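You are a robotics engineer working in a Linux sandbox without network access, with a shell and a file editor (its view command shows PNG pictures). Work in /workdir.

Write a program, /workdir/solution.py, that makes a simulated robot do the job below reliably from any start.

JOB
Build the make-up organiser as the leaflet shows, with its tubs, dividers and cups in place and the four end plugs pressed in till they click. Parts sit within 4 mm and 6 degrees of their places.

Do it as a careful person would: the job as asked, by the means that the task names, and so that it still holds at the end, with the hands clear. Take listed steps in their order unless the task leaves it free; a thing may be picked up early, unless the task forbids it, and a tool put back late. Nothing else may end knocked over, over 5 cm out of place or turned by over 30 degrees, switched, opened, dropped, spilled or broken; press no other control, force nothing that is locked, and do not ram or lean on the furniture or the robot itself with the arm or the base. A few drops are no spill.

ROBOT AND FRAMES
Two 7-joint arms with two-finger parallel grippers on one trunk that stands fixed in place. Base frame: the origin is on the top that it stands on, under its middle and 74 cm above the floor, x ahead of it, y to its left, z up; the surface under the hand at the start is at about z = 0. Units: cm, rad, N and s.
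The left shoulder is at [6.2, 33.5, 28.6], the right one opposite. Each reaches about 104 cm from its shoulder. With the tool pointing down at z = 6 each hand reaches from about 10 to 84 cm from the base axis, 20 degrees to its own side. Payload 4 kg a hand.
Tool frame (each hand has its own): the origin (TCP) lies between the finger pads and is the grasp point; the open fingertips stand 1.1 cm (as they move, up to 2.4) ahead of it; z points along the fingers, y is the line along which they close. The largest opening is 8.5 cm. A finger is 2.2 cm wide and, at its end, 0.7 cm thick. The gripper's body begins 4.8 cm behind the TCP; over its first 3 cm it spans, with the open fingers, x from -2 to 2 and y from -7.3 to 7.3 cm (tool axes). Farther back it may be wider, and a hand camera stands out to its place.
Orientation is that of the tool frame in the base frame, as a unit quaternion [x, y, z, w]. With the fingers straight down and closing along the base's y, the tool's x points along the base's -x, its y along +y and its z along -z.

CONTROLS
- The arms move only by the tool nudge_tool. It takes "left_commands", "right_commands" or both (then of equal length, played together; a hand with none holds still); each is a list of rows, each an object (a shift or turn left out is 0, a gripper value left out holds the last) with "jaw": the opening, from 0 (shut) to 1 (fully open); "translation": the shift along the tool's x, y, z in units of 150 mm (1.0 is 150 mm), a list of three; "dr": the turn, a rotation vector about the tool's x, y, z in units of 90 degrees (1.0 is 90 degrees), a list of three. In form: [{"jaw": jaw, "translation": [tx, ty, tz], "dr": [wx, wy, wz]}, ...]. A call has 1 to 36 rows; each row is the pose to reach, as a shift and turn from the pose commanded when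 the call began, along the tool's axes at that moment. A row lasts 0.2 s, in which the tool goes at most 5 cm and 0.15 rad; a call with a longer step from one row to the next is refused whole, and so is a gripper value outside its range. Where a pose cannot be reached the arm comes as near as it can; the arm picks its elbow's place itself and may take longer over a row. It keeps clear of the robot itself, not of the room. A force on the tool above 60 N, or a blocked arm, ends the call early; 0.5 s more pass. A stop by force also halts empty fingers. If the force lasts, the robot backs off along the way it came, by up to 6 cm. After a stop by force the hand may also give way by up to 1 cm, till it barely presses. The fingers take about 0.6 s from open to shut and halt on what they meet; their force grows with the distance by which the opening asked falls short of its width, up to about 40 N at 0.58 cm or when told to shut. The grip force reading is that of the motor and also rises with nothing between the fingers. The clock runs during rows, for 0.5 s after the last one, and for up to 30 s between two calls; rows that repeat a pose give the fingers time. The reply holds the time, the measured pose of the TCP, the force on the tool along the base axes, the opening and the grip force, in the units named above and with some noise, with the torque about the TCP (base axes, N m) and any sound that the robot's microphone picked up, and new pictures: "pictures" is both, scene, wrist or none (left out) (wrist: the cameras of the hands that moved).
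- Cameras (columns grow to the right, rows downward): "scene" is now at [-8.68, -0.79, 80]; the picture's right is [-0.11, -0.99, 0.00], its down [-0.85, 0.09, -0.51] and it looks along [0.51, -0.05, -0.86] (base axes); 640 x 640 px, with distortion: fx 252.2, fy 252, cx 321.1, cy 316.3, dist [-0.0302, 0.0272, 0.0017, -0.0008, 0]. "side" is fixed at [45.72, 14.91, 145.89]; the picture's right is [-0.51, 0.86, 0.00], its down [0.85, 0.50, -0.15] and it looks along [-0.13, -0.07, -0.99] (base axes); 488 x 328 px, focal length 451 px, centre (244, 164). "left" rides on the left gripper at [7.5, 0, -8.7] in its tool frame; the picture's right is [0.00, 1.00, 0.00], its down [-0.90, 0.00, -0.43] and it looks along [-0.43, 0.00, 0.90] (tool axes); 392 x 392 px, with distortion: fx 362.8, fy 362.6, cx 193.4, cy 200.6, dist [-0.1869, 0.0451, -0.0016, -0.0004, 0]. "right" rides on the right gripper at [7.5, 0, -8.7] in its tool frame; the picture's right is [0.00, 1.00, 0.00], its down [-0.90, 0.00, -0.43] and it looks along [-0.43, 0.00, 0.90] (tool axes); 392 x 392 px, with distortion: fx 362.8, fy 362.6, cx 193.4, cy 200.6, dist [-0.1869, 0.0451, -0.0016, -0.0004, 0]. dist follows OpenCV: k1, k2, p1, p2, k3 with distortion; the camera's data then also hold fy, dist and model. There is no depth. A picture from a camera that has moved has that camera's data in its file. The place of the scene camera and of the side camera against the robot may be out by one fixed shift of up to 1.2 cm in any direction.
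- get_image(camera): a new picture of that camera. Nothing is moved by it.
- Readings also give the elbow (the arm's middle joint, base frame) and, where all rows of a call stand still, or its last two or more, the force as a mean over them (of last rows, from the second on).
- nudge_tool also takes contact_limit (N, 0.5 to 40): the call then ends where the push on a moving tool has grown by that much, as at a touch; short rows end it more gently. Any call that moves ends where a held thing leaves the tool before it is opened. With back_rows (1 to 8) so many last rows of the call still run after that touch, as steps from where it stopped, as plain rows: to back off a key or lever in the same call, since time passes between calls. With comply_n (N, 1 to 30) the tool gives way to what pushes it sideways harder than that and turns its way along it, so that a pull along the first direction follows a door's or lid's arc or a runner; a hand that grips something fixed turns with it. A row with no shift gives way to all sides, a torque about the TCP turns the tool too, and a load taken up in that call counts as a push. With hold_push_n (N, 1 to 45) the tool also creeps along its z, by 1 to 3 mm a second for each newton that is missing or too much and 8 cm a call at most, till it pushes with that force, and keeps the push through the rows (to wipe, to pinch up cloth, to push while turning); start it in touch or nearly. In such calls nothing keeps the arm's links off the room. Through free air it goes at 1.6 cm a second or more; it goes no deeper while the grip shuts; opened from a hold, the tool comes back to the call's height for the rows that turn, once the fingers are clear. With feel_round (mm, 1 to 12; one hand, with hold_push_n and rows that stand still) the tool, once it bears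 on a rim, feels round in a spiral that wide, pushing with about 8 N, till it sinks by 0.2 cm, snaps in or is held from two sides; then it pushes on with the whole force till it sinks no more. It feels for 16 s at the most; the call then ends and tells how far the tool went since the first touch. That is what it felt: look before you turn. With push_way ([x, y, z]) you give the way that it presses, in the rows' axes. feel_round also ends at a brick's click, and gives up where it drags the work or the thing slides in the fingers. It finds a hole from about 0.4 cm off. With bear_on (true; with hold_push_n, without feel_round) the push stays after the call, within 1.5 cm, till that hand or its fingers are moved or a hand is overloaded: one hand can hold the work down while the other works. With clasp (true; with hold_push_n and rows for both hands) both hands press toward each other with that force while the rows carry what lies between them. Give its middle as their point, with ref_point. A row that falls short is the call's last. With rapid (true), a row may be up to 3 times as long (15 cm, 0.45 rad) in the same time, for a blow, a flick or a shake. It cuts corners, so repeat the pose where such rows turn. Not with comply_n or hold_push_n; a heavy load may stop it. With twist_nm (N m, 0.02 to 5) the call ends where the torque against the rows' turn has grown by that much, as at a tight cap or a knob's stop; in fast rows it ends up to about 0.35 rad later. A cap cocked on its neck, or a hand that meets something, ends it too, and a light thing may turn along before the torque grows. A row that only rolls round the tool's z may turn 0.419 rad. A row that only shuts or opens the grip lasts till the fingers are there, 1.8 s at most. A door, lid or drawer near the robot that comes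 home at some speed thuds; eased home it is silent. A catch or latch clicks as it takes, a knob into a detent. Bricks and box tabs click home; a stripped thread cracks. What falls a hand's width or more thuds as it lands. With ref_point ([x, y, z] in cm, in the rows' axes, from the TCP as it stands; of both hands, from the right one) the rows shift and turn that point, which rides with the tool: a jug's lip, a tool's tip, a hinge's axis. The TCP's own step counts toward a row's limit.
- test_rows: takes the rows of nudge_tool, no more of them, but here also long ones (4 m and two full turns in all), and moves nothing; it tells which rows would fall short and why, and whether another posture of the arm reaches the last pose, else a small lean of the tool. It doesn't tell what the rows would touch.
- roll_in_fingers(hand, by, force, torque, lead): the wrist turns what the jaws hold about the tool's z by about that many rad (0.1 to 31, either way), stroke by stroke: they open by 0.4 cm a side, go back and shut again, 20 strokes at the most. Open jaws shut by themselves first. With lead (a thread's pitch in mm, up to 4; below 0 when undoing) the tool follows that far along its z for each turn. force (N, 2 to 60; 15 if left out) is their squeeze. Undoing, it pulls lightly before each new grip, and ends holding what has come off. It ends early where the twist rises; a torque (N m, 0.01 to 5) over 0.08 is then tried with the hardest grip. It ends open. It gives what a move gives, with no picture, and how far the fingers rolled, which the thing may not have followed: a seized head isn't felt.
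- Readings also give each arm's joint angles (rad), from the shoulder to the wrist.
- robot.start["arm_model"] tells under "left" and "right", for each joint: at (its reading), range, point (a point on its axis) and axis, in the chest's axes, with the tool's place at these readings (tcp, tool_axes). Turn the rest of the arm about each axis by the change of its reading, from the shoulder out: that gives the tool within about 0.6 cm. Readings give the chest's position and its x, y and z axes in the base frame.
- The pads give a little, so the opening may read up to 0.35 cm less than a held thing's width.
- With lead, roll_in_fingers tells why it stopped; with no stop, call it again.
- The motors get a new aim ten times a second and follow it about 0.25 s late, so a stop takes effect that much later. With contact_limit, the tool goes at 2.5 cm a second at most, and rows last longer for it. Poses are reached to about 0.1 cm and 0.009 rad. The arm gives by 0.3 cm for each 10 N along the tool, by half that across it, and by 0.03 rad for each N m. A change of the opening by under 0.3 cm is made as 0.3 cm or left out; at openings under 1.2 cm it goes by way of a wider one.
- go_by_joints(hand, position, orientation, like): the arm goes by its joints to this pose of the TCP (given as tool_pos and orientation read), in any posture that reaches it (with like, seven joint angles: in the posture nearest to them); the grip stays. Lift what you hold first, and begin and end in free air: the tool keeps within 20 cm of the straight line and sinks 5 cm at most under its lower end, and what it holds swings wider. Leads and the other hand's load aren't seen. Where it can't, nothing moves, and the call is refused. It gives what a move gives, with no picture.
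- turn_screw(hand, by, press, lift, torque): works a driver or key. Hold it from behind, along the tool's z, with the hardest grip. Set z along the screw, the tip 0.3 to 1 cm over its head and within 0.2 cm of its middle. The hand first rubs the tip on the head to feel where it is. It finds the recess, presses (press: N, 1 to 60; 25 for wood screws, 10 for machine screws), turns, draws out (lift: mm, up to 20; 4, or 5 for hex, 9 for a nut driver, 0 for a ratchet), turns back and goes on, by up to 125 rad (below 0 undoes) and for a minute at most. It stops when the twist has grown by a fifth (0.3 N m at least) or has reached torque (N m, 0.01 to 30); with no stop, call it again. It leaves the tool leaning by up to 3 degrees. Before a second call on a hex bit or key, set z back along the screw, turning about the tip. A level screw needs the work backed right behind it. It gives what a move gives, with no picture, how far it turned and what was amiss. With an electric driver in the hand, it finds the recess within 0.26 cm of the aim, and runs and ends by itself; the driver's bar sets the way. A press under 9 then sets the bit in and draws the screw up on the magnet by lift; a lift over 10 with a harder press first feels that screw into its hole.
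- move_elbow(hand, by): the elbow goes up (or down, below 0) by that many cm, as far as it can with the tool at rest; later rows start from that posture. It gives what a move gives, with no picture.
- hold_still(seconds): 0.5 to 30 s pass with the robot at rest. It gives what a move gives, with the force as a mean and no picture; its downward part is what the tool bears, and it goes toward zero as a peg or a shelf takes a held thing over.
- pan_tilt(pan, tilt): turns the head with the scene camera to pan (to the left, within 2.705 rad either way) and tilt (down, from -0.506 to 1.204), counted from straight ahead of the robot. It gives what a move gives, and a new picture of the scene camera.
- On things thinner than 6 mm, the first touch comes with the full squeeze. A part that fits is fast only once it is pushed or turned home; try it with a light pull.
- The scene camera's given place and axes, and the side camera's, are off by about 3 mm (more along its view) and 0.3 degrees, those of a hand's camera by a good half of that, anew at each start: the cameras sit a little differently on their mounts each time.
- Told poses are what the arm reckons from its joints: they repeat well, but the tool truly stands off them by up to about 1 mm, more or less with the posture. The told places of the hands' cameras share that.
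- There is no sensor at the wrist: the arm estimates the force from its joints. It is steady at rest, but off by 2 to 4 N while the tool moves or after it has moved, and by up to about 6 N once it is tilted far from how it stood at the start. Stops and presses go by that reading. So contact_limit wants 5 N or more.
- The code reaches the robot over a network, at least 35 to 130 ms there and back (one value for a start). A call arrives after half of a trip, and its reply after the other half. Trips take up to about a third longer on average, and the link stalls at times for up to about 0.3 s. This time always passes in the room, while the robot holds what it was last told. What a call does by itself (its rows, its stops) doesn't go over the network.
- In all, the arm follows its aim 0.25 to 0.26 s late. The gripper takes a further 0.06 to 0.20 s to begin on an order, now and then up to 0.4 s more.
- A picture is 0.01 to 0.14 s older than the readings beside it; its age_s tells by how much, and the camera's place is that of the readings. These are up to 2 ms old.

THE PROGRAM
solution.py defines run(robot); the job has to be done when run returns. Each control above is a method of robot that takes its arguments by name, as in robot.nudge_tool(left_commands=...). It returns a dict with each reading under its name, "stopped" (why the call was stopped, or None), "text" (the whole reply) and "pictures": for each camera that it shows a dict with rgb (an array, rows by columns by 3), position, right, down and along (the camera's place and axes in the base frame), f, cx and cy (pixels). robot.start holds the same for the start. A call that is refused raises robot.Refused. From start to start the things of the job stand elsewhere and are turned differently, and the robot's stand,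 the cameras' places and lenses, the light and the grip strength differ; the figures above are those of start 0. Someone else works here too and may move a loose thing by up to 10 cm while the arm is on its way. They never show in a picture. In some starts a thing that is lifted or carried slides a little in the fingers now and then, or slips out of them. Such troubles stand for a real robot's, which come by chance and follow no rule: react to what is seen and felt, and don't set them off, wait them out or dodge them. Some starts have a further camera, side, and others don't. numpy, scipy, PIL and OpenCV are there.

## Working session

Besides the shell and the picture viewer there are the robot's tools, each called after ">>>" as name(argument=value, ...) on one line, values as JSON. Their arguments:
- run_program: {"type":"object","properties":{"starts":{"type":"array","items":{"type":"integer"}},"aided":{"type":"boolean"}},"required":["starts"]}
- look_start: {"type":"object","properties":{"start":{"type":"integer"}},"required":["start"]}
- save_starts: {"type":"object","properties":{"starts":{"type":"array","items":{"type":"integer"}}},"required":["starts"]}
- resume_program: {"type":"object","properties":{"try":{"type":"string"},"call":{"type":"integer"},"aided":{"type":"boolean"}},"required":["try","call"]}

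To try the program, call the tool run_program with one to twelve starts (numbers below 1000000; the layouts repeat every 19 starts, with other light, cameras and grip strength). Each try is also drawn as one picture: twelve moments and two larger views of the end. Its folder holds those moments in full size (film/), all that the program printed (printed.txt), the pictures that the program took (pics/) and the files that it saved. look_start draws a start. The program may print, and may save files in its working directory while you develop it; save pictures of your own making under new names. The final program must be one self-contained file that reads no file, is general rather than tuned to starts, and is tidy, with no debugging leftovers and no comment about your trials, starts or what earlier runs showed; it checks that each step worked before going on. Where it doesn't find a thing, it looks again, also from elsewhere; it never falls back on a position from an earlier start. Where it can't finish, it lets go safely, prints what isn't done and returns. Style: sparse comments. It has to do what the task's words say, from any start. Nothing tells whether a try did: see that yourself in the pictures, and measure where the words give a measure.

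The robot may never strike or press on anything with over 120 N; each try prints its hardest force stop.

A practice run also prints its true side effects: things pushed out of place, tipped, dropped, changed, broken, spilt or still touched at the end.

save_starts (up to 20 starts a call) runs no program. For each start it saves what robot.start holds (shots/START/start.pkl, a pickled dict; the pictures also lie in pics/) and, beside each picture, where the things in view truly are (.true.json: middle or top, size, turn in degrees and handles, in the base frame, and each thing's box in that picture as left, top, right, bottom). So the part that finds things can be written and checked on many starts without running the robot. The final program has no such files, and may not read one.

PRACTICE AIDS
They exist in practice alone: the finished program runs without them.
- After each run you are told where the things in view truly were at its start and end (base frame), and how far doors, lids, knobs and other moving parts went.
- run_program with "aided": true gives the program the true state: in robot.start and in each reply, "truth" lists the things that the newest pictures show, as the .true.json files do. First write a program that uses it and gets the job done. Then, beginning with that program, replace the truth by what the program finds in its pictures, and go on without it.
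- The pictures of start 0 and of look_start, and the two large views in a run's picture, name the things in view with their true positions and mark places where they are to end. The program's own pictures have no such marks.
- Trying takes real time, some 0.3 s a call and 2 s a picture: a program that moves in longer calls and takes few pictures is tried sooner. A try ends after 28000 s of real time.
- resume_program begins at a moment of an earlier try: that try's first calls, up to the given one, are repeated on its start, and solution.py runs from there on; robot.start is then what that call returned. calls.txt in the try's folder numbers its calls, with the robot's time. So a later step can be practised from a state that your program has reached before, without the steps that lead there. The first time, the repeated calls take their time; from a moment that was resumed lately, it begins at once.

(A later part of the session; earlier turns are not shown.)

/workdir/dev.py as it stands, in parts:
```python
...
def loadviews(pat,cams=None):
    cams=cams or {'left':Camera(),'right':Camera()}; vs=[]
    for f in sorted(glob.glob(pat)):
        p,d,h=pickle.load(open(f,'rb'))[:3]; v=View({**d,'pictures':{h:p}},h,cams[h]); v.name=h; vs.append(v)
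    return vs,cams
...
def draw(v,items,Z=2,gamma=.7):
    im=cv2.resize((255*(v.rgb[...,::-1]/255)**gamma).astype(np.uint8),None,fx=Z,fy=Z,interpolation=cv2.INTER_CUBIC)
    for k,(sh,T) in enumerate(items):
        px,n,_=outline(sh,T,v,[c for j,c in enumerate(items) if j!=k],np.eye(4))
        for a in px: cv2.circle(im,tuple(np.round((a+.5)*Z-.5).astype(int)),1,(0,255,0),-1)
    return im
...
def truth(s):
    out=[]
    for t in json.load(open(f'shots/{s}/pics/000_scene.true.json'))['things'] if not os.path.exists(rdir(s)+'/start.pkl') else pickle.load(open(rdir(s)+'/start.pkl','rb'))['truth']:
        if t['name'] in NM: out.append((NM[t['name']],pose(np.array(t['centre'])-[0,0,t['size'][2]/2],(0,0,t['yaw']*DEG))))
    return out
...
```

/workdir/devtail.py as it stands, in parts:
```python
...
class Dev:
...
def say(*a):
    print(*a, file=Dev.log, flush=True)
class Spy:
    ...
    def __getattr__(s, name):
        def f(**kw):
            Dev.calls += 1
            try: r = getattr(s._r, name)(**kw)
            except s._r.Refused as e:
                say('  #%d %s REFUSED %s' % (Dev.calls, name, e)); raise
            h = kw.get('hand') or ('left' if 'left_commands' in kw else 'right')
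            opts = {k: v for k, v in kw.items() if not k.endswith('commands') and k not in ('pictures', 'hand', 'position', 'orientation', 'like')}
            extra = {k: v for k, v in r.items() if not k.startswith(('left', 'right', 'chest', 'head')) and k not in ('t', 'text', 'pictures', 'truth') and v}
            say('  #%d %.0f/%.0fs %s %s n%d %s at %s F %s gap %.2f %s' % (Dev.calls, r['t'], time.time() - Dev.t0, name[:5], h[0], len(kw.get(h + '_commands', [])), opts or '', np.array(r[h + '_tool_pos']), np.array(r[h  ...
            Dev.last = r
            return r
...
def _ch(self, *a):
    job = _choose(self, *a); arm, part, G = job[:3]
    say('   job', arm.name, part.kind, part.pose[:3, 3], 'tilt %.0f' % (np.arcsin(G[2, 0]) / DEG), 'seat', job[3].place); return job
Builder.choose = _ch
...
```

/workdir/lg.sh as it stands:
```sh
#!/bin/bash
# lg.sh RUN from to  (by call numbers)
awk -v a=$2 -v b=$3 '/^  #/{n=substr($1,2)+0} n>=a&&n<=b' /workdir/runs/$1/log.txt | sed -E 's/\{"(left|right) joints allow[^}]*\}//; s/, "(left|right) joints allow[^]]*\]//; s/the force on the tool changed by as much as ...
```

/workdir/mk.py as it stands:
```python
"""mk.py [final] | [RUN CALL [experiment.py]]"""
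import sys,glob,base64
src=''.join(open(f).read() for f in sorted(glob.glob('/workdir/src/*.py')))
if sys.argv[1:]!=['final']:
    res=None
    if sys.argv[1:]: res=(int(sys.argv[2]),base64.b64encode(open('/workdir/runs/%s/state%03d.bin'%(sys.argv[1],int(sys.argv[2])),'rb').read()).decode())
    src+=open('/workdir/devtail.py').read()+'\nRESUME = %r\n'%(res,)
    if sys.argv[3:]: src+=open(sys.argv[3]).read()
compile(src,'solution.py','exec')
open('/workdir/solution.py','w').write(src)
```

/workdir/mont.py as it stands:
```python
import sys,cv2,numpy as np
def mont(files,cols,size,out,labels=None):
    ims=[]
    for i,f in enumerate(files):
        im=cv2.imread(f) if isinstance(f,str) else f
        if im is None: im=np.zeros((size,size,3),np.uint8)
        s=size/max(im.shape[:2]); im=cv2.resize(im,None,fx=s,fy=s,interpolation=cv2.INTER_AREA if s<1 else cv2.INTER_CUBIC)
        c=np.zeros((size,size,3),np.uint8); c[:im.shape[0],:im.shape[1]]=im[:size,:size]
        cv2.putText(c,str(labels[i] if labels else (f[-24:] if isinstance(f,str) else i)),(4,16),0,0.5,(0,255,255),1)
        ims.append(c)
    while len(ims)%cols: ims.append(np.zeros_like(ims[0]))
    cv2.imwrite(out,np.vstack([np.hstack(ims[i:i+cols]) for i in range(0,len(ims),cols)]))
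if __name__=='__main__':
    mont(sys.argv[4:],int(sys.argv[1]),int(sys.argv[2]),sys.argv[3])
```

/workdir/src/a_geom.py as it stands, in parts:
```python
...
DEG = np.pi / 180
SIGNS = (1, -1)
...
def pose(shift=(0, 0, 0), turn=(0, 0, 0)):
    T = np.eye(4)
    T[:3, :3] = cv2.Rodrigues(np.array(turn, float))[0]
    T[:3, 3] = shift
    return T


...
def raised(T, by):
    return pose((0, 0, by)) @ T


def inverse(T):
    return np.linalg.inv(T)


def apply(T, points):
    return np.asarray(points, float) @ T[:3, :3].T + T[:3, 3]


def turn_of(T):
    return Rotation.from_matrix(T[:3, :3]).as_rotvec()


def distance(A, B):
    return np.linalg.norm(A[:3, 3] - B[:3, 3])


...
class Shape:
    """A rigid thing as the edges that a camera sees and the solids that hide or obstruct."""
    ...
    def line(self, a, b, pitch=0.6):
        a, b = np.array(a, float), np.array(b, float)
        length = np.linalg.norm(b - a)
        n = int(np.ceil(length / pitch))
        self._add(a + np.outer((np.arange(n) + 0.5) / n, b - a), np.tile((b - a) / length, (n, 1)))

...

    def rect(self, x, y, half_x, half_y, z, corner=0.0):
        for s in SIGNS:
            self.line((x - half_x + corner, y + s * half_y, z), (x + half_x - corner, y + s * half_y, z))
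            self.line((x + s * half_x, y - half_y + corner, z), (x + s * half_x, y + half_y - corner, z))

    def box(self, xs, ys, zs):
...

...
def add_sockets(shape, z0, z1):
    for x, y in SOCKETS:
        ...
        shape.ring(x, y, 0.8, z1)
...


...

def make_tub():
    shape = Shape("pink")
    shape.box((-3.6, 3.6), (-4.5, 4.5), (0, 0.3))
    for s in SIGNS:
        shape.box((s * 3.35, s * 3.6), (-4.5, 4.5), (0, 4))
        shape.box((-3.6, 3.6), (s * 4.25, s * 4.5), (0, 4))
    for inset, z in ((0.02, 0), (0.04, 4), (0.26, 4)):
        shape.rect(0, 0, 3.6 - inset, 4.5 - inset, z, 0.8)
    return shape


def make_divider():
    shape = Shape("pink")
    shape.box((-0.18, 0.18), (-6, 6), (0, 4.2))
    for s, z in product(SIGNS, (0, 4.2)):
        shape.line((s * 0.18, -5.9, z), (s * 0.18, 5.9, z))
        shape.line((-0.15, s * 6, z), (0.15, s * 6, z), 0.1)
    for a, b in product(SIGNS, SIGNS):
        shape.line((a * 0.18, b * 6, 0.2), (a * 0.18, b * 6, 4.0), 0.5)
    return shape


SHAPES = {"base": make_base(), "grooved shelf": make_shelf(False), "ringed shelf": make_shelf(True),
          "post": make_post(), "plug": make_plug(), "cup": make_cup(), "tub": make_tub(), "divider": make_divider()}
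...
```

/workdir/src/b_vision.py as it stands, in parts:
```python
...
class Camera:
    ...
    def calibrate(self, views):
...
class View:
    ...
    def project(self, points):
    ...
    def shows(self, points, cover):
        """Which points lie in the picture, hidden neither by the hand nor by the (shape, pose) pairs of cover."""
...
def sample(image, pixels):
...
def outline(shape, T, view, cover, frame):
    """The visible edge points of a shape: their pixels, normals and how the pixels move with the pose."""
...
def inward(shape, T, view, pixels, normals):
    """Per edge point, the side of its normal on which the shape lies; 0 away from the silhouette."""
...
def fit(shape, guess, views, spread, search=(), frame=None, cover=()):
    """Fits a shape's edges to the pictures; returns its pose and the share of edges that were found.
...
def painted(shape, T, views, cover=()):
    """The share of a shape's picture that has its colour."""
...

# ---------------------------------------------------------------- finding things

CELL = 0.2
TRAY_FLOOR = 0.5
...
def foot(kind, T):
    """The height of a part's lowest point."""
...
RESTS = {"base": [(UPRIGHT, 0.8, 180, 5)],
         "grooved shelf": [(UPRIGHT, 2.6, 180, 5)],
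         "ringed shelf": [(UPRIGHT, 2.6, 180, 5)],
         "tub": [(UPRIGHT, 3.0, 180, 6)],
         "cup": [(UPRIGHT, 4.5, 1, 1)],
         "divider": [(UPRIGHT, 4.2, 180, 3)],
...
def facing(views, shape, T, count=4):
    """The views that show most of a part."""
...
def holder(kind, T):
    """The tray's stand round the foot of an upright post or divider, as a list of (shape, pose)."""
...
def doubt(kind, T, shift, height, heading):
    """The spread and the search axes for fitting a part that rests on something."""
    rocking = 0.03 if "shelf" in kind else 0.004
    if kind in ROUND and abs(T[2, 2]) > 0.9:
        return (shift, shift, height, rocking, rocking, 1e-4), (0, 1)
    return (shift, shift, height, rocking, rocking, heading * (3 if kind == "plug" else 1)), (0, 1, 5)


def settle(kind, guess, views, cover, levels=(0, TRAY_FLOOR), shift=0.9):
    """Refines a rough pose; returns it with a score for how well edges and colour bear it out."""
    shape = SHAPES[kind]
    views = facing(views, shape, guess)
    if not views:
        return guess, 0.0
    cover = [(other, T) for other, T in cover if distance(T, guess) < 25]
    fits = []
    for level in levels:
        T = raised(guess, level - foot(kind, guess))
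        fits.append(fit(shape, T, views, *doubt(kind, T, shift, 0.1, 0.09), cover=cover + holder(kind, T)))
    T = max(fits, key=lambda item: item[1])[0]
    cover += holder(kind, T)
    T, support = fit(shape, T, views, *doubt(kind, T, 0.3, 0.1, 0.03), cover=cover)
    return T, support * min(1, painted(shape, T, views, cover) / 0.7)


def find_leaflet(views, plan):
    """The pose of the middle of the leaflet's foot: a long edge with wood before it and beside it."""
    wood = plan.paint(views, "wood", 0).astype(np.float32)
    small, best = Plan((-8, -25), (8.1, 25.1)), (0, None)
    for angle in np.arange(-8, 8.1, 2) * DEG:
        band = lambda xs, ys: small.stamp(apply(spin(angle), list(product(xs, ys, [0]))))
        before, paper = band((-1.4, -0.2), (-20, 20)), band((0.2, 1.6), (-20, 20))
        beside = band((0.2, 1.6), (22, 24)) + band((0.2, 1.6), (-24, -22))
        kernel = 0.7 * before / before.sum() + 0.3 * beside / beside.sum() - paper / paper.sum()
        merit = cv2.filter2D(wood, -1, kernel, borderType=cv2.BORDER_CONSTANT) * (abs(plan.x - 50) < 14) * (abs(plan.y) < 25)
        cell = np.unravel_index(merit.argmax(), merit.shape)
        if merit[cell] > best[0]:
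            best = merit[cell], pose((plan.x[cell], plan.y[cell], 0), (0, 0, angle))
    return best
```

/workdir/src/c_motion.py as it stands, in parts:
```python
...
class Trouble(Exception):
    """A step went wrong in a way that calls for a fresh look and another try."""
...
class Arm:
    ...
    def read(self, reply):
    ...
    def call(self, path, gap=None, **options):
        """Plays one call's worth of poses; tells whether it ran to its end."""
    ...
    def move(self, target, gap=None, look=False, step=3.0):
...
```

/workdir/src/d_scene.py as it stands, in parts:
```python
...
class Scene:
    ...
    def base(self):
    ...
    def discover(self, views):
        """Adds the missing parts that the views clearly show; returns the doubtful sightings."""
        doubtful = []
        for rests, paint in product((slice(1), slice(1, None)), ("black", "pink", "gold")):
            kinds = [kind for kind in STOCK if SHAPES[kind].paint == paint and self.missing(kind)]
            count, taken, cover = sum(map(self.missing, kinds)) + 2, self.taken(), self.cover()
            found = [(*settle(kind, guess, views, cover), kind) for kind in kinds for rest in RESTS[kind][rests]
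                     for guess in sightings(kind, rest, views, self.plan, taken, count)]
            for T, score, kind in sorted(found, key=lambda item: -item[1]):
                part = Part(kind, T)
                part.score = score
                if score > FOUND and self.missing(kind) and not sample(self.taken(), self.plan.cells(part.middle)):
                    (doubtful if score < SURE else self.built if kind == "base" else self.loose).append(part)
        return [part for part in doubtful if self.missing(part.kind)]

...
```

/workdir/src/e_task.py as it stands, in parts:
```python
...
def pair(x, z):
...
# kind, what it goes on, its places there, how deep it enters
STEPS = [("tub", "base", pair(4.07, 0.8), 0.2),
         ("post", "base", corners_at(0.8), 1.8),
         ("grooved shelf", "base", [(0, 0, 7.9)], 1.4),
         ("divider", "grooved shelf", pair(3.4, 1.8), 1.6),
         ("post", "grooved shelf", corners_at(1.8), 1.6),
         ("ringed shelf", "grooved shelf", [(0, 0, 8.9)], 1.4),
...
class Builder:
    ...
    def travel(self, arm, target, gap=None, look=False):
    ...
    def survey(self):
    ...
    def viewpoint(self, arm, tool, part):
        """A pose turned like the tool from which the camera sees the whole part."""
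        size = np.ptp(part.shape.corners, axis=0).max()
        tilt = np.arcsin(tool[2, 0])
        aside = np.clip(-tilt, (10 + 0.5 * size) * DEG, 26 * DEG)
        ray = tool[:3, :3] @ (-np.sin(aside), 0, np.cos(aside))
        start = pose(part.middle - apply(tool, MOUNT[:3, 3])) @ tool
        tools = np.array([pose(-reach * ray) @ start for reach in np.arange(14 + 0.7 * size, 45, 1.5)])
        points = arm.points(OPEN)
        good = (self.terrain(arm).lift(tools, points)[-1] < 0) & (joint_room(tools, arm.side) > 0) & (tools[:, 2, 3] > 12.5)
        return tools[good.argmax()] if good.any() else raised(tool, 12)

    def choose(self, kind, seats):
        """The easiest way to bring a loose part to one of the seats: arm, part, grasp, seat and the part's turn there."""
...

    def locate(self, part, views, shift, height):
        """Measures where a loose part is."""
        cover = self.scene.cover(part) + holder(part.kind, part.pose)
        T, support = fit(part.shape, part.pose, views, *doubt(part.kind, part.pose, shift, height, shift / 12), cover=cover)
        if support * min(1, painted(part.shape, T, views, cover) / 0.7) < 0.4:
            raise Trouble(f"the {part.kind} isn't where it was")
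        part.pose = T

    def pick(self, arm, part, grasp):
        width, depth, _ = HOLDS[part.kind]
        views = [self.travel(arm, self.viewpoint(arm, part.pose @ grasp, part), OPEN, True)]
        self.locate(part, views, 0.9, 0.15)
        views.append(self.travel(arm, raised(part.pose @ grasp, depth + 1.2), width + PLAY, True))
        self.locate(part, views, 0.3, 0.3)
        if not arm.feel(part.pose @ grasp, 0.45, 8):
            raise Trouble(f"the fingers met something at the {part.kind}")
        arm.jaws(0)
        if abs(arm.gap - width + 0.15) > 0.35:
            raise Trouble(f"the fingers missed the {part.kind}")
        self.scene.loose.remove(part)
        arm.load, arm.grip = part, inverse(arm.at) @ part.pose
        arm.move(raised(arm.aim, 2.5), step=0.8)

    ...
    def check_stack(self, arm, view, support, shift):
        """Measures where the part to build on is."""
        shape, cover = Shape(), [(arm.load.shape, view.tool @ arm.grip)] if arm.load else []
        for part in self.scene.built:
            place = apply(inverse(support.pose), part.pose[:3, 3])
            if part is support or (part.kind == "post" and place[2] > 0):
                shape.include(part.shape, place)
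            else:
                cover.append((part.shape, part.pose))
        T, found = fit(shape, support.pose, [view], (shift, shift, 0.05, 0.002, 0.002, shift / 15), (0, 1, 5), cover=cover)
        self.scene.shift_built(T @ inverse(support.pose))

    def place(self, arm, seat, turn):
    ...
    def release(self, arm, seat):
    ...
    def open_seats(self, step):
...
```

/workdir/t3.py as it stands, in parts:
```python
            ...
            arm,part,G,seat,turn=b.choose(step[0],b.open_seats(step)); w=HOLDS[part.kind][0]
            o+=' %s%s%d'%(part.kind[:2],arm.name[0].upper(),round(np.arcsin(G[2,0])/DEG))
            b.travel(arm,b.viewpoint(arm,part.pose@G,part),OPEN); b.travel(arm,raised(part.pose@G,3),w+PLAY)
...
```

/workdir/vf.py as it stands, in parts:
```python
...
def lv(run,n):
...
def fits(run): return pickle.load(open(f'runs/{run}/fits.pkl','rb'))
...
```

View /workdir/v/o.png

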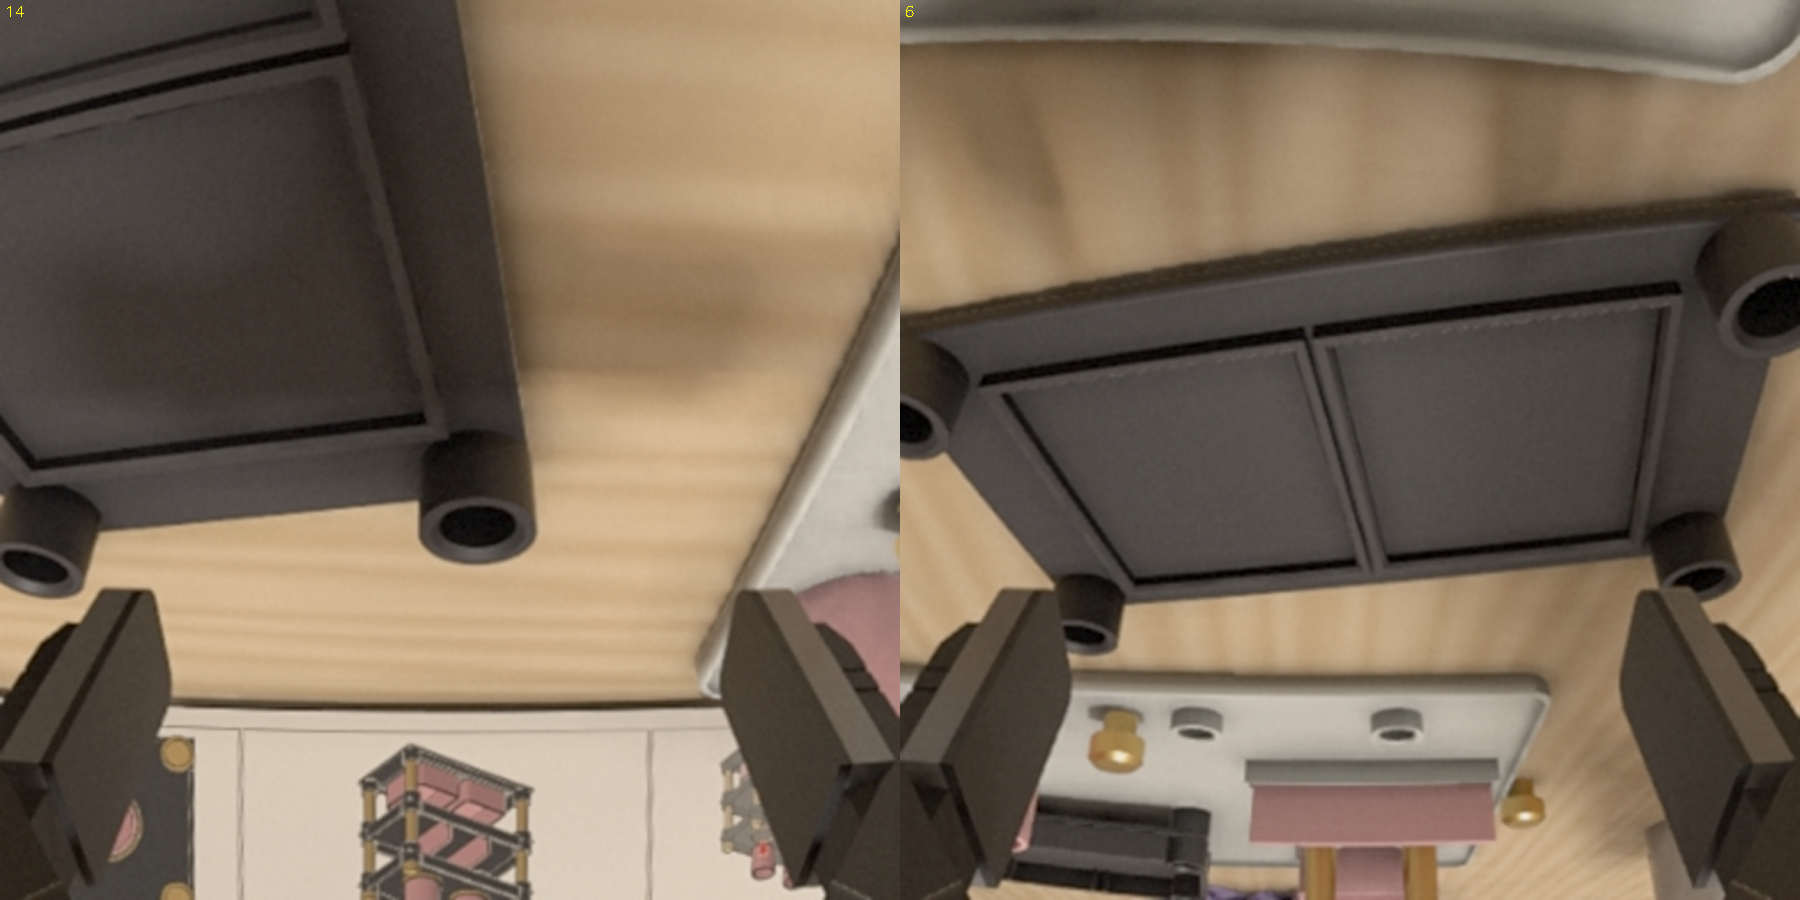

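```bash
cd /workdir && cat > t2.py <<'E'
from dev import *
vs,cams=loadviews('runs/004_start0/x*.pkl')
cams['left'].calibrate([v for v in vs if v.name=='left' and v.gap>8][:8])
tr=truth(0); U=[T for k,T in tr if k=='base'][0]
S=Shape('black'); S.box((-11,11),(-6.5,6.5),(0,.8)); add_sockets(S,.8,2.6); S.rect(0,0,11,6.5,.8,.3)
def prof(v,T,P):
    ok=v.shows(apply(T,P.reshape(-1,3)),()).reshape(P.shape[:2]).all(0)
    if ok.sum()<4: return None
    return cv2.remap(v.rgb,v.project(apply(T,P[:,ok])).astype(np.float32),None,cv2.INTER_CUBIC).mean((1,2))
for i in (2,5,6,12,13,14):
    v=vs[i]; T,su=fit(S,U,[v],(.3,.3,.05,.002,.002,.02),(0,1,5)); e=apply(inverse(T),v.eye); print(i,e,(T-U)[:3,3])
    for ax,c,oth in((0,0,0),(0,8,0),(0,-8,0),(1,4.7,4),(1,-4.7,4),(1,4.7,-4),(1,-4.7,-4)):
        d=np.arange(-.9,.9,.02)+c; P=np.zeros((len(d),21,3)); P[...,2]=1.1; P[...,ax]=d[:,None]; P[...,1-ax]=oth+np.linspace(-3,3,21)
        pr=prof(v,T,P)
        if pr is None: continue
        g=pr[2:]-pr[:-2]; a=abs(g)
        print('   ','xy'[ax],' '.join('%.2f(%d)'%(d[j+1],g[j]) for j in range(1,len(g)-1) if a[j]>a[j-1] and a[j]>=a[j+1] and a[j]>1.6))
E
python3 t2.py
```

```text
2 [-19.79   3.33  20.7 ] [-0.02  0.02 -0.05]
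    x -0.62(-8) -0.28(9) 0.20(-8) 0.40(8)
    x 7.58(-5) 8.04(8) 8.44(-2)
    x -8.28(-6) -8.02(11) -7.80(-2)
    y 4.74(4) 4.98(-3)
    y -5.06(2) -4.66(-7) -4.50(6)
    y 4.60(-2) 4.76(5) 4.96(-2)
    y -5.06(1) -4.82(-1) -4.64(-9) -4.50(8)
5 [ -1.85 -11.23  24.52] [-0.    0.06 -0.06]
    x -0.46(-6) -0.32(9) -0.08(-7) 0.12(8) 0.34(-8) 0.48(4)
    x 7.76(-8) 7.90(8) 8.08(3) 8.32(-1)
    x -8.30(3) -8.02(-14) -7.80(14)
    y 4.50(-9) 4.72(7) 4.94(4) 5.18(-2)
    y -4.98(-5) -4.86(10) -4.62(-4)
    y 4.52(-12) 4.72(9) 4.94(5) 5.16(-2)
    y -4.98(-15) -4.84(17) -4.62(-10) -4.50(7)
6 [ -3.13 -16.98  15.07] [ 0.05  0.06 -0.04]
    x -0.54(-6) -0.44(4) -0.32(6) -0.02(-11) 0.12(14) 0.36(-6) 0.48(2)
    x 7.66(-8) 7.92(8) 8.18(2) 8.40(-1)
    x -8.36(4) -8.12(-4) -7.94(-6) -7.82(6)
    y 4.30(-6) 4.82(6)
    y -5.10(-11) -4.72(14) -4.40(-3)
    y 4.34(-5) 4.84(5)
    y -5.10(-10) -4.68(14) -4.38(-3)
12 [-9.37 -2.11 16.18] [ 0.02  0.05 -0.01]
    x -8.24(-15) -8.18(19) -7.94(-28) -7.86(25)
    y -5.02(4) -4.78(-5) -4.64(-5) -4.58(7)
13 [ 9.15  4.71 16.15] [-0.03  0.05 -0.  ]
    x 7.86(-17) 7.96(21) 8.20(-18) 8.28(6) 8.48(1) 8.56(1)
    y 4.62(-27) 4.72(32) 4.96(-3)
14 [-4.27  7.11 12.54] [-0.17 -0.02 -0.04]
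    x -0.54(-1) -0.40(-15) -0.28(11) -0.10(7) 0.14(-22) 0.32(22) 0.58(-9) 0.64(4)
    x 7.70(-8) 8.08(11) 8.60(-1)
    y 4.68(3) 4.92(-6)
```

```bash
cd /workdir && python3 - <<'E'
p='src/a_geom.py'; s=open(p).read()
s=s.replace('''    for s in SIGNS:
        shape.rect(s * 4.07, 0, 3.75, 4.58, 1.0)
    return shape
''','''    for x, s in product((4.09, -4.09), SIGNS):
        shape.box((x + s * 3.74, x + s * 3.98), (-4.88, 4.88), (0.8, 1.1))
        shape.box((x - 3.98, x + 3.98), (s * 4.64, s * 4.88), (0.8, 1.1))
        for z in (0.8, 1.1):
            shape.rect(x, 0, 3.86 + 0.12 * s, 4.76 + 0.12 * s, z, 0.3, 1.2)
    return shape
''')
s=s.replace('''    def rect(self, x, y, half_x, half_y, z, corner=0.0):
        for s in SIGNS:
            self.line((x - half_x + corner, y + s * half_y, z), (x + half_x - corner, y + s * half_y, z))
            self.line((x + s * half_x, y - half_y + corner, z), (x + s * half_x, y + half_y - corner, z))
''','''    def rect(self, x, y, half_x, half_y, z, corner, pitch=0.6):
        for s in SIGNS:
            self.line((x - half_x + corner, y + s * half_y, z), (x + half_x - corner, y + s * half_y, z), pitch)
            self.line((x + s * half_x, y - half_y + corner, z), (x + s * half_x, y + half_y - corner, z), pitch)
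''')
open(p,'w').write(s)
p='src/b_vision.py'; s=open(p).read()
s=s.replace('''# ---------------------------------------------------------------- finding things
''','''def contrast(shape, T, views, cover=()):
    """How sharply a shape's colour ends at its silhouette, from -1 to 1."""
    steps = []
    for view in views:
        pixels, normals, _ = outline(shape, T, view, cover, T)
        side = inward(shape, T, view, pixels, normals)
        pixels, step, paint = pixels[side != 0], (1.5 * side[:, None] * normals)[side != 0], view.paint(shape.paint)
        steps += list(sample(paint, pixels + step) - sample(paint, pixels - step))
    return np.mean(steps) if steps else 0.0


# ---------------------------------------------------------------- finding things
''')
open(p,'w').write(s)
E
cat > t2.py <<'E'
from vf import *
def lev(kind,U,vs,cover,levels=(0,.5),start=(0,0,0),shift=.9):
    sh=SHAPES[kind]; o=''
    for l in levels:
        G=pose(start)@U; G[2,3]=l
        T,su=fit(sh,G,vs,*doubt(kind,G,shift,.02,.06),cover=cover); o+=' | %s %.2f %.2f'%((T-U)[:3,3],su,contrast(sh,T,vs,cover))
    return o
tr=[T for k,T in truth(0) if k=='tub']
for U,ns in((tr[1],(20,21)),(tr[0],(31,32))):
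    vs=[lv('008_start0',n) for n in ns]
    for w in([vs[0]],[vs[1]],vs): print(ns,len(w),lev('tub',U,w,[],start=(.2,.3,0)))
print(lev('tub',pose((35.6,-7.6,1.1),(0,0,9*DEG)),[lv('008_start0',29)],[],(.8,1.1),shift=.4))
print(lev('tub',pose((27.8,-8.9,1.1),(0,0,11*DEG)),[lv('008_start0',40)],[],(.8,1.1),shift=.4))
B=[T for k,T in truth(0) if k=='base'][0]
for n in (25,26,29):
    v=lv('008_start0',n); T,su=fit(SHAPES['base'],B,[v],(.3,.3,.3,.002,.002,.02),(0,1,5),cover=[(SHAPES['tub'],fits('008_start0')[{25:2,26:4,29:7}[n]][3])]); print(n,(T-B)[:3,3],turn_of(T)[2]/DEG,su)
for s in (3,4,8,9,10):
    vs,c=survey(s)
    for k,U in truth(s):
        if k=='tub': print(s,lev('tub',U,facing(vs,SHAPES[k],U),[],start=(.2,.3,0)))
E
python3 t2.py
```

```text
(20, 21) 1  | [-0.3  -0.08 -0.5 ] 0.78 0.13 | [-0.08  0.05 -0.01] 0.78 0.60
(20, 21) 1  | [-0.4   0.02 -0.5 ] 0.63 0.37 | [-0.04  0.01  0.01] 0.67 0.44
(20, 21) 2  | [-0.3  -0.03 -0.51] 0.67 0.35 | [-0.08  0.03 -0.01] 0.74 0.52
(31, 32) 1  | [ 0.02 -0.36 -0.51] 0.79 0.25 | [-0.06 -0.1  -0.  ] 0.73 0.86
(31, 32) 1  | [-0.01 -0.53 -0.5 ] 0.69 0.63 | [-0.01 -0.3   0.  ] 0.60 0.65
(31, 32) 2  | [ 0.01 -0.53 -0.5 ] 0.64 0.41 | [-0.09 -0.11 -0.  ] 0.67 0.67
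 | [-0.15 -0.23 -0.3 ] 0.71 0.15 | [-0.08 -0.07 -0.  ] 0.66 0.36
 | [-0.15 -0.17 -0.3 ] 0.68 0.42 | [ 0.14 -0.09 -0.  ] 0.67 0.48
25 [ 0.   -0.    0.02] 10.038082228503546 0.7128552872857361
26 [-0.04 -0.04 -0.08] 10.043176961936899 0.7093761059162558
29 [ 0.02 -0.02 -0.13] 9.990771499593626 0.752804430420245
3  | [ 0.03  0.15 -0.5 ] 0.87 0.37 | [-0.01  0.15 -0.  ] 0.79 0.49
3  | [-0.03 -0.09 -0.5 ] 0.86 0.32 | [ 0.01 -0.18 -0.  ] 0.83 0.54
4  | [ 0.05  0.12 -0.5 ] 0.85 0.34 | [ 0.11 -0.05 -0.01] 0.83 0.42
4  | [-0.05 -0.36 -0.5 ] 0.84 0.34 | [-0.07 -0.34  0.  ] 0.79 0.56
8  | [-0.04  0.39 -0.5 ] 0.84 0.47 | [ 0.12  0.22 -0.  ] 0.83 0.49
8  | [-0.07 -0.28 -0.5 ] 0.77 0.46 | [-0.01  0.    0.  ] 0.75 0.51
9  | [ 0.49  0.46 -0.5 ] 0.77 0.35 | [0.33 0.19 0.  ] 0.81 0.39
9  | [-0.01 -0.06 -0.49] 0.87 0.35 | [ 0.28 -0.12  0.  ] 0.84 0.57
10  | [ 0.02  0.33 -0.5 ] 0.85 0.38 | [ 0.02  0.35 -0.  ] 0.78 0.68
10  | [-0.16 -0.06 -0.49] 0.81 0.38 | [-0.06  0.16  0.  ] 0.83 0.44
```

```bash
cd /workdir && cat > t2.py <<'E'
from vf import *
tr=[T for k,T in truth(0) if k=='tub']
ims=[]
for U,n in((tr[0],31),(tr[0],32)):
    v=lv('008_start0',n); U=pose((-.06,-.05,0))@U
    im=draw(v,[(SHAPES['tub'],U)],4,1.0); c=(v.project(apply(U,[0,0,2]))*4).astype(int); x=max(0,c[0]-450); y=max(0,c[1]-450); ims.append(im[y:y+900,x:x+900])
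mont(ims,2,900,'v/o.png')
E
python3 t2.py
```

```text
(no output)
```

View /workdir/v/o.png

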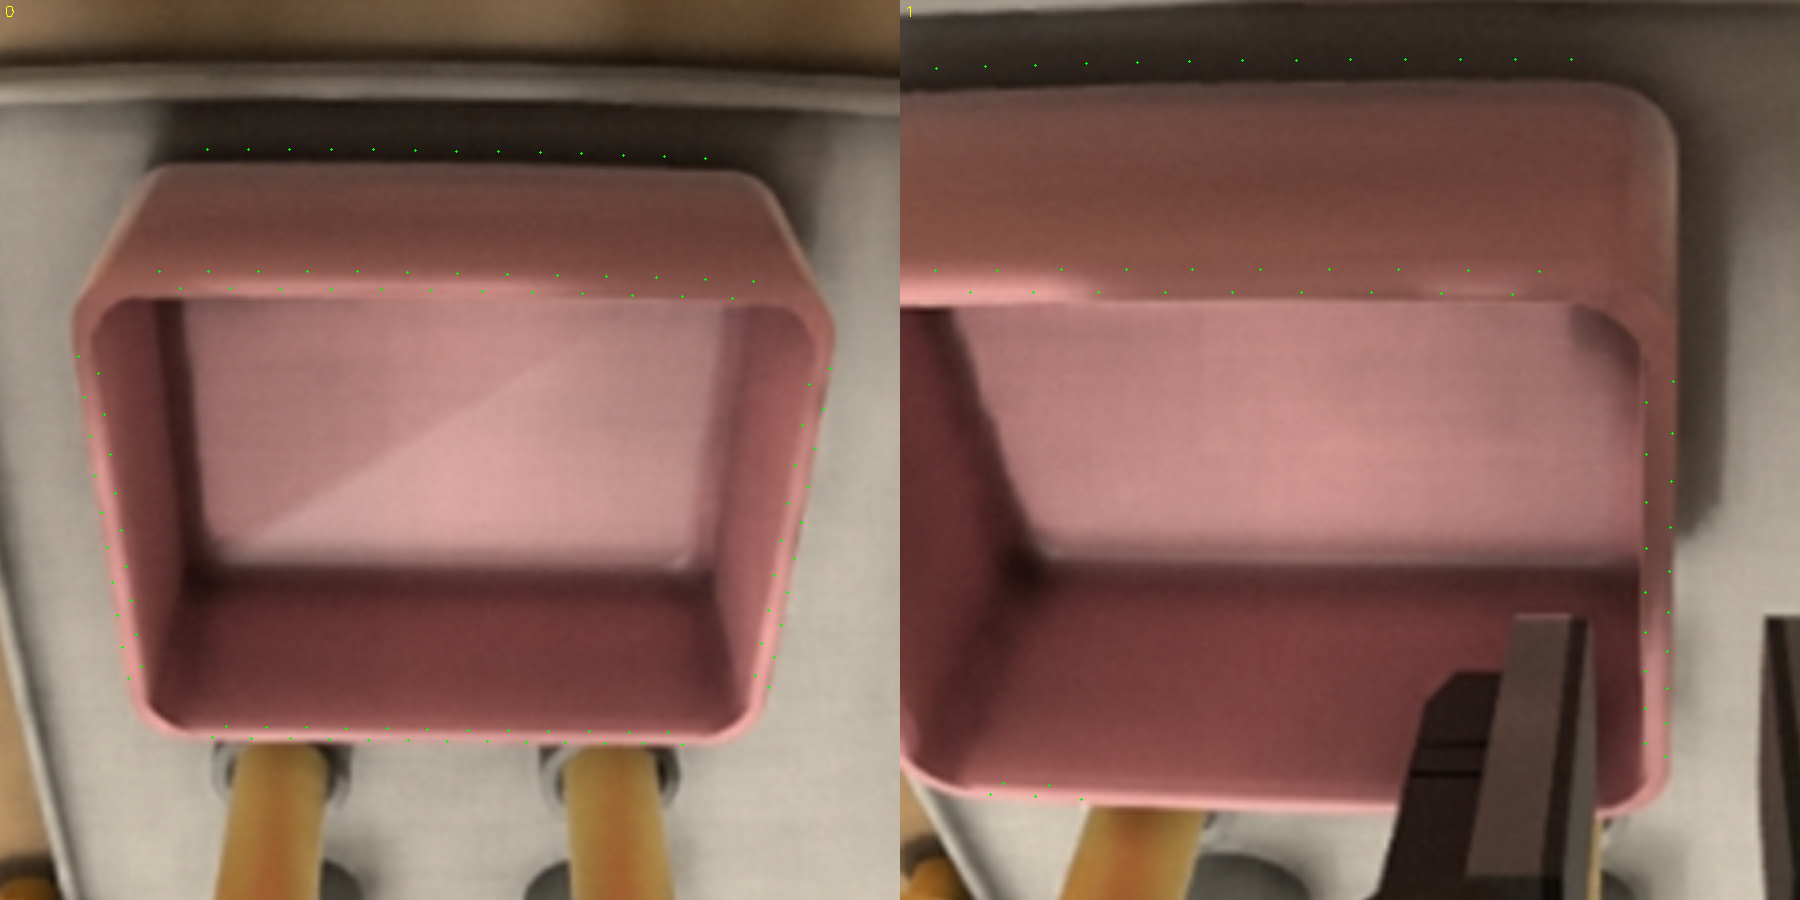

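```bash
cd /workdir && sed -i 's/tilt = np.arcsin(tool\[2, 0\])/tilt = -np.arcsin(tool[2, 0])/' src/e_task.py && sed -i "s/(np.arcsin(G\[2, 0\])/(-np.arcsin(G[2, 0])/" devtail.py && sed -i "s/round(np.arcsin/round(-np.arcsin/" t3.py && cat > t2.py <<'E'
from vf import *
tr=[T for k,T in truth(0) if k=='tub']
vs,cams=loadviews('runs/004_start0/x*.pkl'); cams['left'].calibrate([v for v in vs if v.name=='left' and v.gap>8][:8])
L=lambda n:lv('008_start0',n)
sets=[(tr[0],[vs[32]]),(tr[0],[vs[33]]),(tr[0],[L(31)]),(tr[0],[L(32)]),(tr[1],[L(20)]),(tr[1],[L(21)]),(pose((35.6,-7.6,1.1),(0,0,9*DEG)),[L(29)]),(pose((27.8,-8.9,1.1),(0,0,11*DEG)),[L(40)])]
def mk(p):
    S=Shape('pink'); S.boxes=SHAPES['tub'].boxes; S.hulls=SHAPES['tub'].hulls
    S.boxes=[[max(b[0],-3.6+p[0]),max(b[1],-4.5+p[0]),p[1],min(b[3],3.6-p[0]),min(b[4],4.5-p[0]),min(b[5],p[3],p[5])] for b in S.boxes]
    for i,z in(p[0:2],p[2:4],p[4:6]): S.rect(0,0,3.6-i,4.5-i,z,.8)
    return S
def ev(p,pr=False):
    S=mk(p); t=0
    for U,v in sets:
        T,su=fit(S,U,v,(.25,.25,.02,.002,.002,.03),(0,1)); t+=su
        if pr: print((T-U)[:3,3],round(su,2),end=' ')
    return t/len(sets)
p=[.06,.25,.04,3.97,.26,3.97]; best=ev(p)
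for it in range(3):
    for k in range(6):
        for d in(.04,-.04):
            q=list(p); q[k]+=d*(2 if k==1 else 1)/(1+it//2); e=ev(q)
            if e>best+.001: best,p=e,q
    print(np.array(p),best)
ev(p,True)
E
python3 t2.py
```

```text
[0.02 0.25 0.   3.93 0.26 3.97] 0.7888776141141307
[0.02 0.25 0.   3.93 0.26 3.97] 0.7888776141141307
[ 0.02  0.25 -0.02  3.93  0.26  3.95] 0.7959600966335152
[ 0.   -0.05 -0.01] 0.89 [-0.07 -0.04 -0.  ] 0.88 [-0.07 -0.13 -0.01] 0.78 [-0.07 -0.18 -0.  ] 0.74 [-0.08  0.04 -0.01] 0.79 [-0.1   0.05  0.01] 0.79 [ 0.02 -0.06  0.01] 0.81 [ 0.08  0.05 -0.01] 0.7 
```

```bash
cd /workdir && python3 - <<'E'
p='src/a_geom.py'; s=open(p).read()
a=s.index('def make_tub('); b=s.index('def make_divider(')
s=s[:a]+'''def make_tub():
    shape = Shape("pink")
    shape.box((-3.3, 3.3), (-4.2, 4.2), (0, 0.3))
    for s in SIGNS:
        shape.box((s * 3.34, s * 3.6), (-4.5, 4.5), (0.25, 3.95))
        shape.box((-3.6, 3.6), (s * 4.24, s * 4.5), (0.25, 3.95))
    for inset, z in ((0, 0.25), (0, 3.95), (0.26, 3.95)):
        shape.rect(0, 0, 3.6 - inset, 4.5 - inset, z, 0.8)
    return shape


'''+s[b:]
open(p,'w').write(s)
p='src/b_vision.py'; s=open(p).read()
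a=s.index('def settle('); b=s.index('def find_leaflet(')
s=s[:a]+'''def settle(kind, guess, views, cover, shift=0.9, levels=(0, TRAY_FLOOR)):
    """Refines a rough pose on the likeliest level; returns it with a score for how well edges and colour agree."""
    shape = SHAPES[kind]
    if not views:
        return guess, 0.0
    cover = [(other, T) for other, T in cover if distance(T, guess) < 25]
    sight = np.mean([view.eye for view in views], 0) - apply(guess, shape.middle)
    fits = []
    for level in levels:
        T = pose(sight / sight[2] * (level - foot(kind, guess))) @ guess
        around = cover + holder(kind, T)
        T, support = fit(shape, T, views, *doubt(kind, T, shift, 0.03, shift / 10), cover=around)
        fits.append((support + contrast(shape, T, views, around), T, around))
    _, T, cover = max(fits, key=lambda item: item[0])
    T, support = fit(shape, T, views, *doubt(kind, T, 0.25, 0.03, 0.03), cover=cover)
    return T, support * min(1, painted(shape, T, views, cover) / 0.7)


'''+s[b:]
s=s.replace('''    rocking = 0.03 if "shelf" in kind else 0.004
''','''    height, rocking = (0.2, 0.03) if "shelf" in kind else (height, 0.004)
''')
open(p,'w').write(s)
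p='src/d_scene.py'; s=open(p).read()
s=s.replace("found = [(*settle(kind, guess, views, cover), kind) for kind in kinds for rest in RESTS[kind][rests]\n                     for guess","found = [(*settle(kind, guess, facing(views, SHAPES[kind], guess), cover), kind)\n                     for kind in kinds for rest in RESTS[kind][rests]\n                     for guess")
open(p,'w').write(s)
p='src/e_task.py'; s=open(p).read()
a=s.index('    def locate('); b=s.index('    def pick(')
s=s[:a]+'''    def locate(self, part, views, shift):
        """Measures where a loose part is."""
        T, score = settle(part.kind, part.pose, views, self.scene.cover(part), shift)
        self.note("locate", (T - part.pose)[:3, 3], T[:3, 3], round(score, 2))
        if score < 0.4:
            raise Trouble(f"the {part.kind} isn't where it was")
        part.pose = T

'''+s[b:]
s=s.replace("self.locate(part, views, 0.9, 0.15)","self.locate(part, views, 0.9)").replace("self.locate(part, views, 0.3, 0.3)","self.locate(part, views, 0.4)")
s=s.replace('pair(4.07, 0.8), 0.2','pair(4.09, 0.8), 0.3')
s=s.replace('''        T, found = fit(shape, support.pose, [view], (shift, shift, 0.05, 0.002, 0.002, shift / 15), (0, 1, 5), cover=cover)
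''','''        guess = raised(support.pose, -self.scene.base.pose[2, 3])
        T, found = fit(shape, guess, [view], (shift, shift, 0.02, 0.001, 0.001, shift / 15), (0, 1, 5), cover=cover)
''')
open(p,'w').write(s)
E
cat > ex1.py <<'E'
def txt():
    say('      TXT', Dev.last['text'].split('head pan')[1].split('\n',1)[-1][:600])
def tru(name):
    say('      TRUE', [(t['centre'],t['yaw']) for t in Dev.last.get('truth',[]) if t['name']==name])
def down(arm):
    return (arm.aim[:3,:3].T @ [0,0,-1.]).tolist()
def experiment(b):
    for k in range(2):
        step=STEPS[0]
        arm, part, grasp, seat, turn = b.choose(step[0], b.open_seats(step))
        b.pick(arm, part, grasp)
        if k==1: seat.place=(seat.place[0],0.3,0.8)
        b.place(arm, seat, turn)
        def rep(): say('      foot',(inverse(seat.pose)@arm.at@arm.grip)[:3,3],(turn_of(inverse(seat.pose@turn)@arm.at@arm.grip)/DEG)); txt()
        arm.call([arm.aim]*5,hold_push_n=8,push_way=down(arm)); arm.aim=arm.at; rep()
        arm.call([arm.aim]*5,hold_push_n=12,feel_round=4,push_way=down(arm)); arm.aim=arm.at; rep()
        if k==1: seat.place=(seat.place[0],0,0.8)
        b.release(arm, seat); tru('little tub'); tru('rack base')
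    # drop tests over the tray / table
    for k,(h,v) in enumerate(((1.5,8),(1.5,8),(3,12))):
        step=STEPS[1]
        arm, part, grasp, seat, turn = b.choose(step[0], b.open_seats(step))
        b.pick(arm, part, grasp)
        R=arm.aim.copy(); d=np.array([0.3*(k-1),-arm.side,0]); d/=np.linalg.norm(d)
        at=np.array([(17,-2,h),(15,16,h),(44,20,h)][k],float)
        def T(p):
            U=R.copy(); U[:3,3]+=p-(R@arm.grip)[:3,3]; return U
        b.travel(arm,T(at-d*v*.2*4))
        rows=[T(at+d*v*.2*(i-3)) for i in range(7)]
        steps=[inverse(arm.aim)@U for U in rows]
        arm.read(arm.robot.nudge_tool(**{arm.name+'_commands':[{'translation':(s[:3,3]/15).tolist(),'jaw':0 if i<2 else .6} for i,s in enumerate(steps)]})); arm.aim=arm.at; arm.load=None
        arm.move(raised(arm.aim,12))
        for i in range(4):
            r=arm.robot.get_image(camera='scene'); say('   DROP',k,[t['centre'] for t in r['truth'] if t['name']=='rack post' and t['centre'][2]<3]); arm.robot.hold_still(seconds=1+i)
E
sed -i "s/h = kw.get('hand') or/if name == 'get_image': return r\n            h = kw.get('hand') or/" devtail.py; python3 mk.py 008_start0 19 ex1.py
```

```text
(no output)
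```

>>> resume_program(try="008_start0", call=19, aided=true)

```text
start 0: the program ran to its end; ended at 256 s after 73 calls; force stops 0; side effects: none; picture: runs/010_start0/film.png
truly, at the start (base frame, cm): rack base middle [31.6, -8.3, 1.3], turned 10.0 degrees; grooved shelf middle [51.6, 29.5, 2.0], turned -8.0 degrees; ringed shelf middle [45.4, -40.7, 2.2], turned -94.0 degrees; rack post middle [27.5, 22.1, 4.8], turned -90.0 degrees; rack post middle [27.5, 26.9, 4.8], turned -90.0 degrees; rack post middle [33.1, 22.2, 4.8], turned -90.0 degrees; rack post middle [33.1, 27.0, 4.8], turned -90.0 degrees; little tub middle [30.2, 33.6, 2.5], turned -90.0 degrees; brush cup middle [47.9, 10.3, 3.5], turned -90.0 degrees; shelf divider middle [30.3, 16.4, 2.6], turned -90.0 degrees; rack post middle [27.3, -35.2, 4.8], turned -93.0 degrees; rack post middle [27.0, -40.0, 4.8], turned -93.0 degrees; rack post middle [32.9, -35.5, 4.8], turned -93.0 degrees; rack post middle [32.6, -40.3, 4.8], turned -93.0 degrees; little tub middle [29.4, -46.8, 2.5], turned -94.0 degrees; brush cup middle [48.3, -24.5, 3.5], turned -94.0 degrees
truly, at the end (base frame, cm): rack base middle [30.9, -8.5, 1.3], turned 9.0 degrees; grooved shelf middle [51.0, 28.9, 2.0], turned -6.0 degrees; ringed shelf middle [45.4, -40.7, 2.2], turned -94.0 degrees; rack post middle [51.1, 20.5, 1.7], turned -89.0 degrees; rack post middle [27.5, 27.0, 4.8], turned -90.0 degrees; rack post middle [15.4, -3.6, 0.8], turned -37.0 degrees; rack post middle [15.9, 13.2, 0.8], turned -176.0 degrees; little tub middle [26.8, -9.1, 2.8], turned -171.0 degrees; brush cup middle [47.9, 10.3, 3.5], turned -90.0 degrees; shelf divider middle [30.3, 16.4, 2.6], turned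 -90.0 degrees; rack post middle [27.3, -35.2, 4.8], turned -93.0 degrees; rack post middle [27.0, -40.0, 4.8], turned -93.0 degrees; rack post middle [32.9, -35.5, 4.8], turned -93.0 degrees; rack post middle [32.6, -40.3, 4.8], turned -93.0 degrees; little tub middle [34.9, -7.8, 2.8], turned 10.0 degrees; brush cup middle [48.3, -24.5, 3.5], turned -94.0 degrees
calls 92 real 239 s
```

```bash
cd /workdir && ./lg.sh 010_start0 20 92 330 | grep -E "==|job|lim|seat|foot|TXT|TRUE|DROP|hold_p|locate \[" | grep -v "lim8" | cut -c1-330
```

```text
 locate [-.05 .11 .35] [29.27 -46.75 .49] .81
 locate [. -. .01] [29.28 -46.75 .5 ] .79
 #27 92/35s r n12 {lim10} at [38.96 -6.65 5.19] F [3. 3. 2.] gap .29 {"row 12: touch", 'stopped in row 12 (right hand)': "the force on the tool changed by as much as was asked; the commanded pose now lies on the row's line, as far along as the tool got"}
 gap to seat [.03 -.06 -.01]
 #28 94/38s r n5 {'hold_push_n': 8, 'push_way': [.25250857868883614, -.004527947017217343, .9675840611462929]} at [38.96 -6.61 5.17] F [3. 3. 5.] gap .29 
 foot [.03 -.01 -.02] [.01 -.11 .28]
 TXT , tilt: [-.108, 1.035]
 #29 110/69s r n5 {'hold_push_n': 12, 'feel_round': 4, 'push_way': [.25103740045008244, -.0032540402832577087, .9679719183928323]} at [38.32 -6.99 5.04] F [1. -1. 11.] gap .29 {'the right tool went since the first touch': [-.64, -.38, -.13]}
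 foot [-.67 -.26 -.15] [.09 -.16 -.05]
 TXT , tilt: [-.108, 1.035]
 seated [-.2 -.03 .03] .7478932435352148
 TRUE [([30.2, 33.6, 2.5], -90.0), ([35.0, -7.8, 2.8], 10.0)]
 TRUE [([31.0, -8.6, 1.3], 10.0)]
 job left tub [30.05 33.85 .09] tilt 15 seat (-4.09, 0, .8)
 locate [.09 -.39 .41] [30.13 33.46 .49] .78
 locate [-. -.02 -. ] [30.13 33.43 .49] .77
 #40 145/110s l n12 {lim10} at [28.32 -13.08 5.67] F [1. . -2.] gap .29 {"row 11: touch", 'stopped in row 11 (left hand)': "the force on the tool changed by as much as was asked; the commanded pose now lies on the row's line, as far along as the tool got"}
 gap to seat [.01 -.12 .4 ]
 #41 146/112s l n5 {'hold_push_n': 8, 'push_way': [.2605563777980535, .0005336525921620303, .9654584865252721]} at [28.33 -13.11 5.64] F [. 2. 8.] gap .32 
 foot [.02 -.15 .38] [-.17 -.28 .06]
 TXT , tilt: [-.108, 1.035]
 #42 152/123s l n5 {'hold_push_n': 12, 'feel_round': 4, 'push_way': [.2603919530695662, .00250841969559195, .965499735166845]} at [27.87 -13.29 5.15] F [2. . -.] gap .29 {'row 5: it sank and bears again, or is held from two sides; the commanded pose is now the measured one', 'the left tool went since the first touch': [-.46, -.1
 foot [-.5 -.28 -.13] [-.62 .69 -.44]
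 TXT row 5: it sank and bears again, or is held from two sides; the commanded pose is now the measured one
 seated [-.26 .04 .01] .8388497368073452
 TRUE [([26.8, -9.1, 2.8], -171.0), ([34.9, -7.8, 2.8], 10.0)]
 TRUE [([30.9, -8.5, 1.3], 9.0)]
 job left post [33.15 22.31 .56] tilt 15 seat (9.8, 5.3, .8)
 locate [-.33 .16 -.54] [32.82 22.47 .02] .81
 locate [-.04 .06 .03] [32.78 22.53 .06] .72
 DROP 0 [[15.4, -3.6, .8]]
 DROP 0 [[15.4, -3.6, .8]]
 DROP 0 [[15.4, -3.6, .8]]
 DROP 0 [[15.4, -3.6, .8]]
 job left post [33.06 27.11 .54] tilt 15 seat (9.8, 5.3, .8)
 locate [-.45 .04 -.52] [32.61 27.14 .02] .77
 locate [-.09 . .01] [32.52 27.14 .03] .7
 DROP 1 [[15.4, -3.6, .8], [15.9, 13.2, .8]]
 DROP 1 [[15.4, -3.6, .8], [15.9, 13.2, .8]]
 DROP 1 [[15.4, -3.6, .8], [15.9, 13.2, .8]]
 DROP 1 [[15.4, -3.6, .8], [15.9, 13.2, .8]]
 job left post [27.55 22.3 .55] tilt 15 seat (9.8, 5.3, .8)
 locate [-.32 .18 -.53] [27.23 22.48 .02] .7
 locate [-.02 .02 .04] [27.2 22.51 .07] .68
 DROP 2 [[51.1, 20.5, 1.7], [15.4, -3.6, .8], [15.9, 13.2, .8]]
 DROP 2 [[51.1, 20.5, 1.7], [15.4, -3.6, .8], [15.9, 13.2, .8]]
 DROP 2 [[51.1, 20.5, 1.7], [15.4, -3.6, .8], [15.9, 13.2, .8]]
 DROP 2 [[51.1, 20.5, 1.7], [15.4, -3.6, .8], [15.9, 13.2, .8]]
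```

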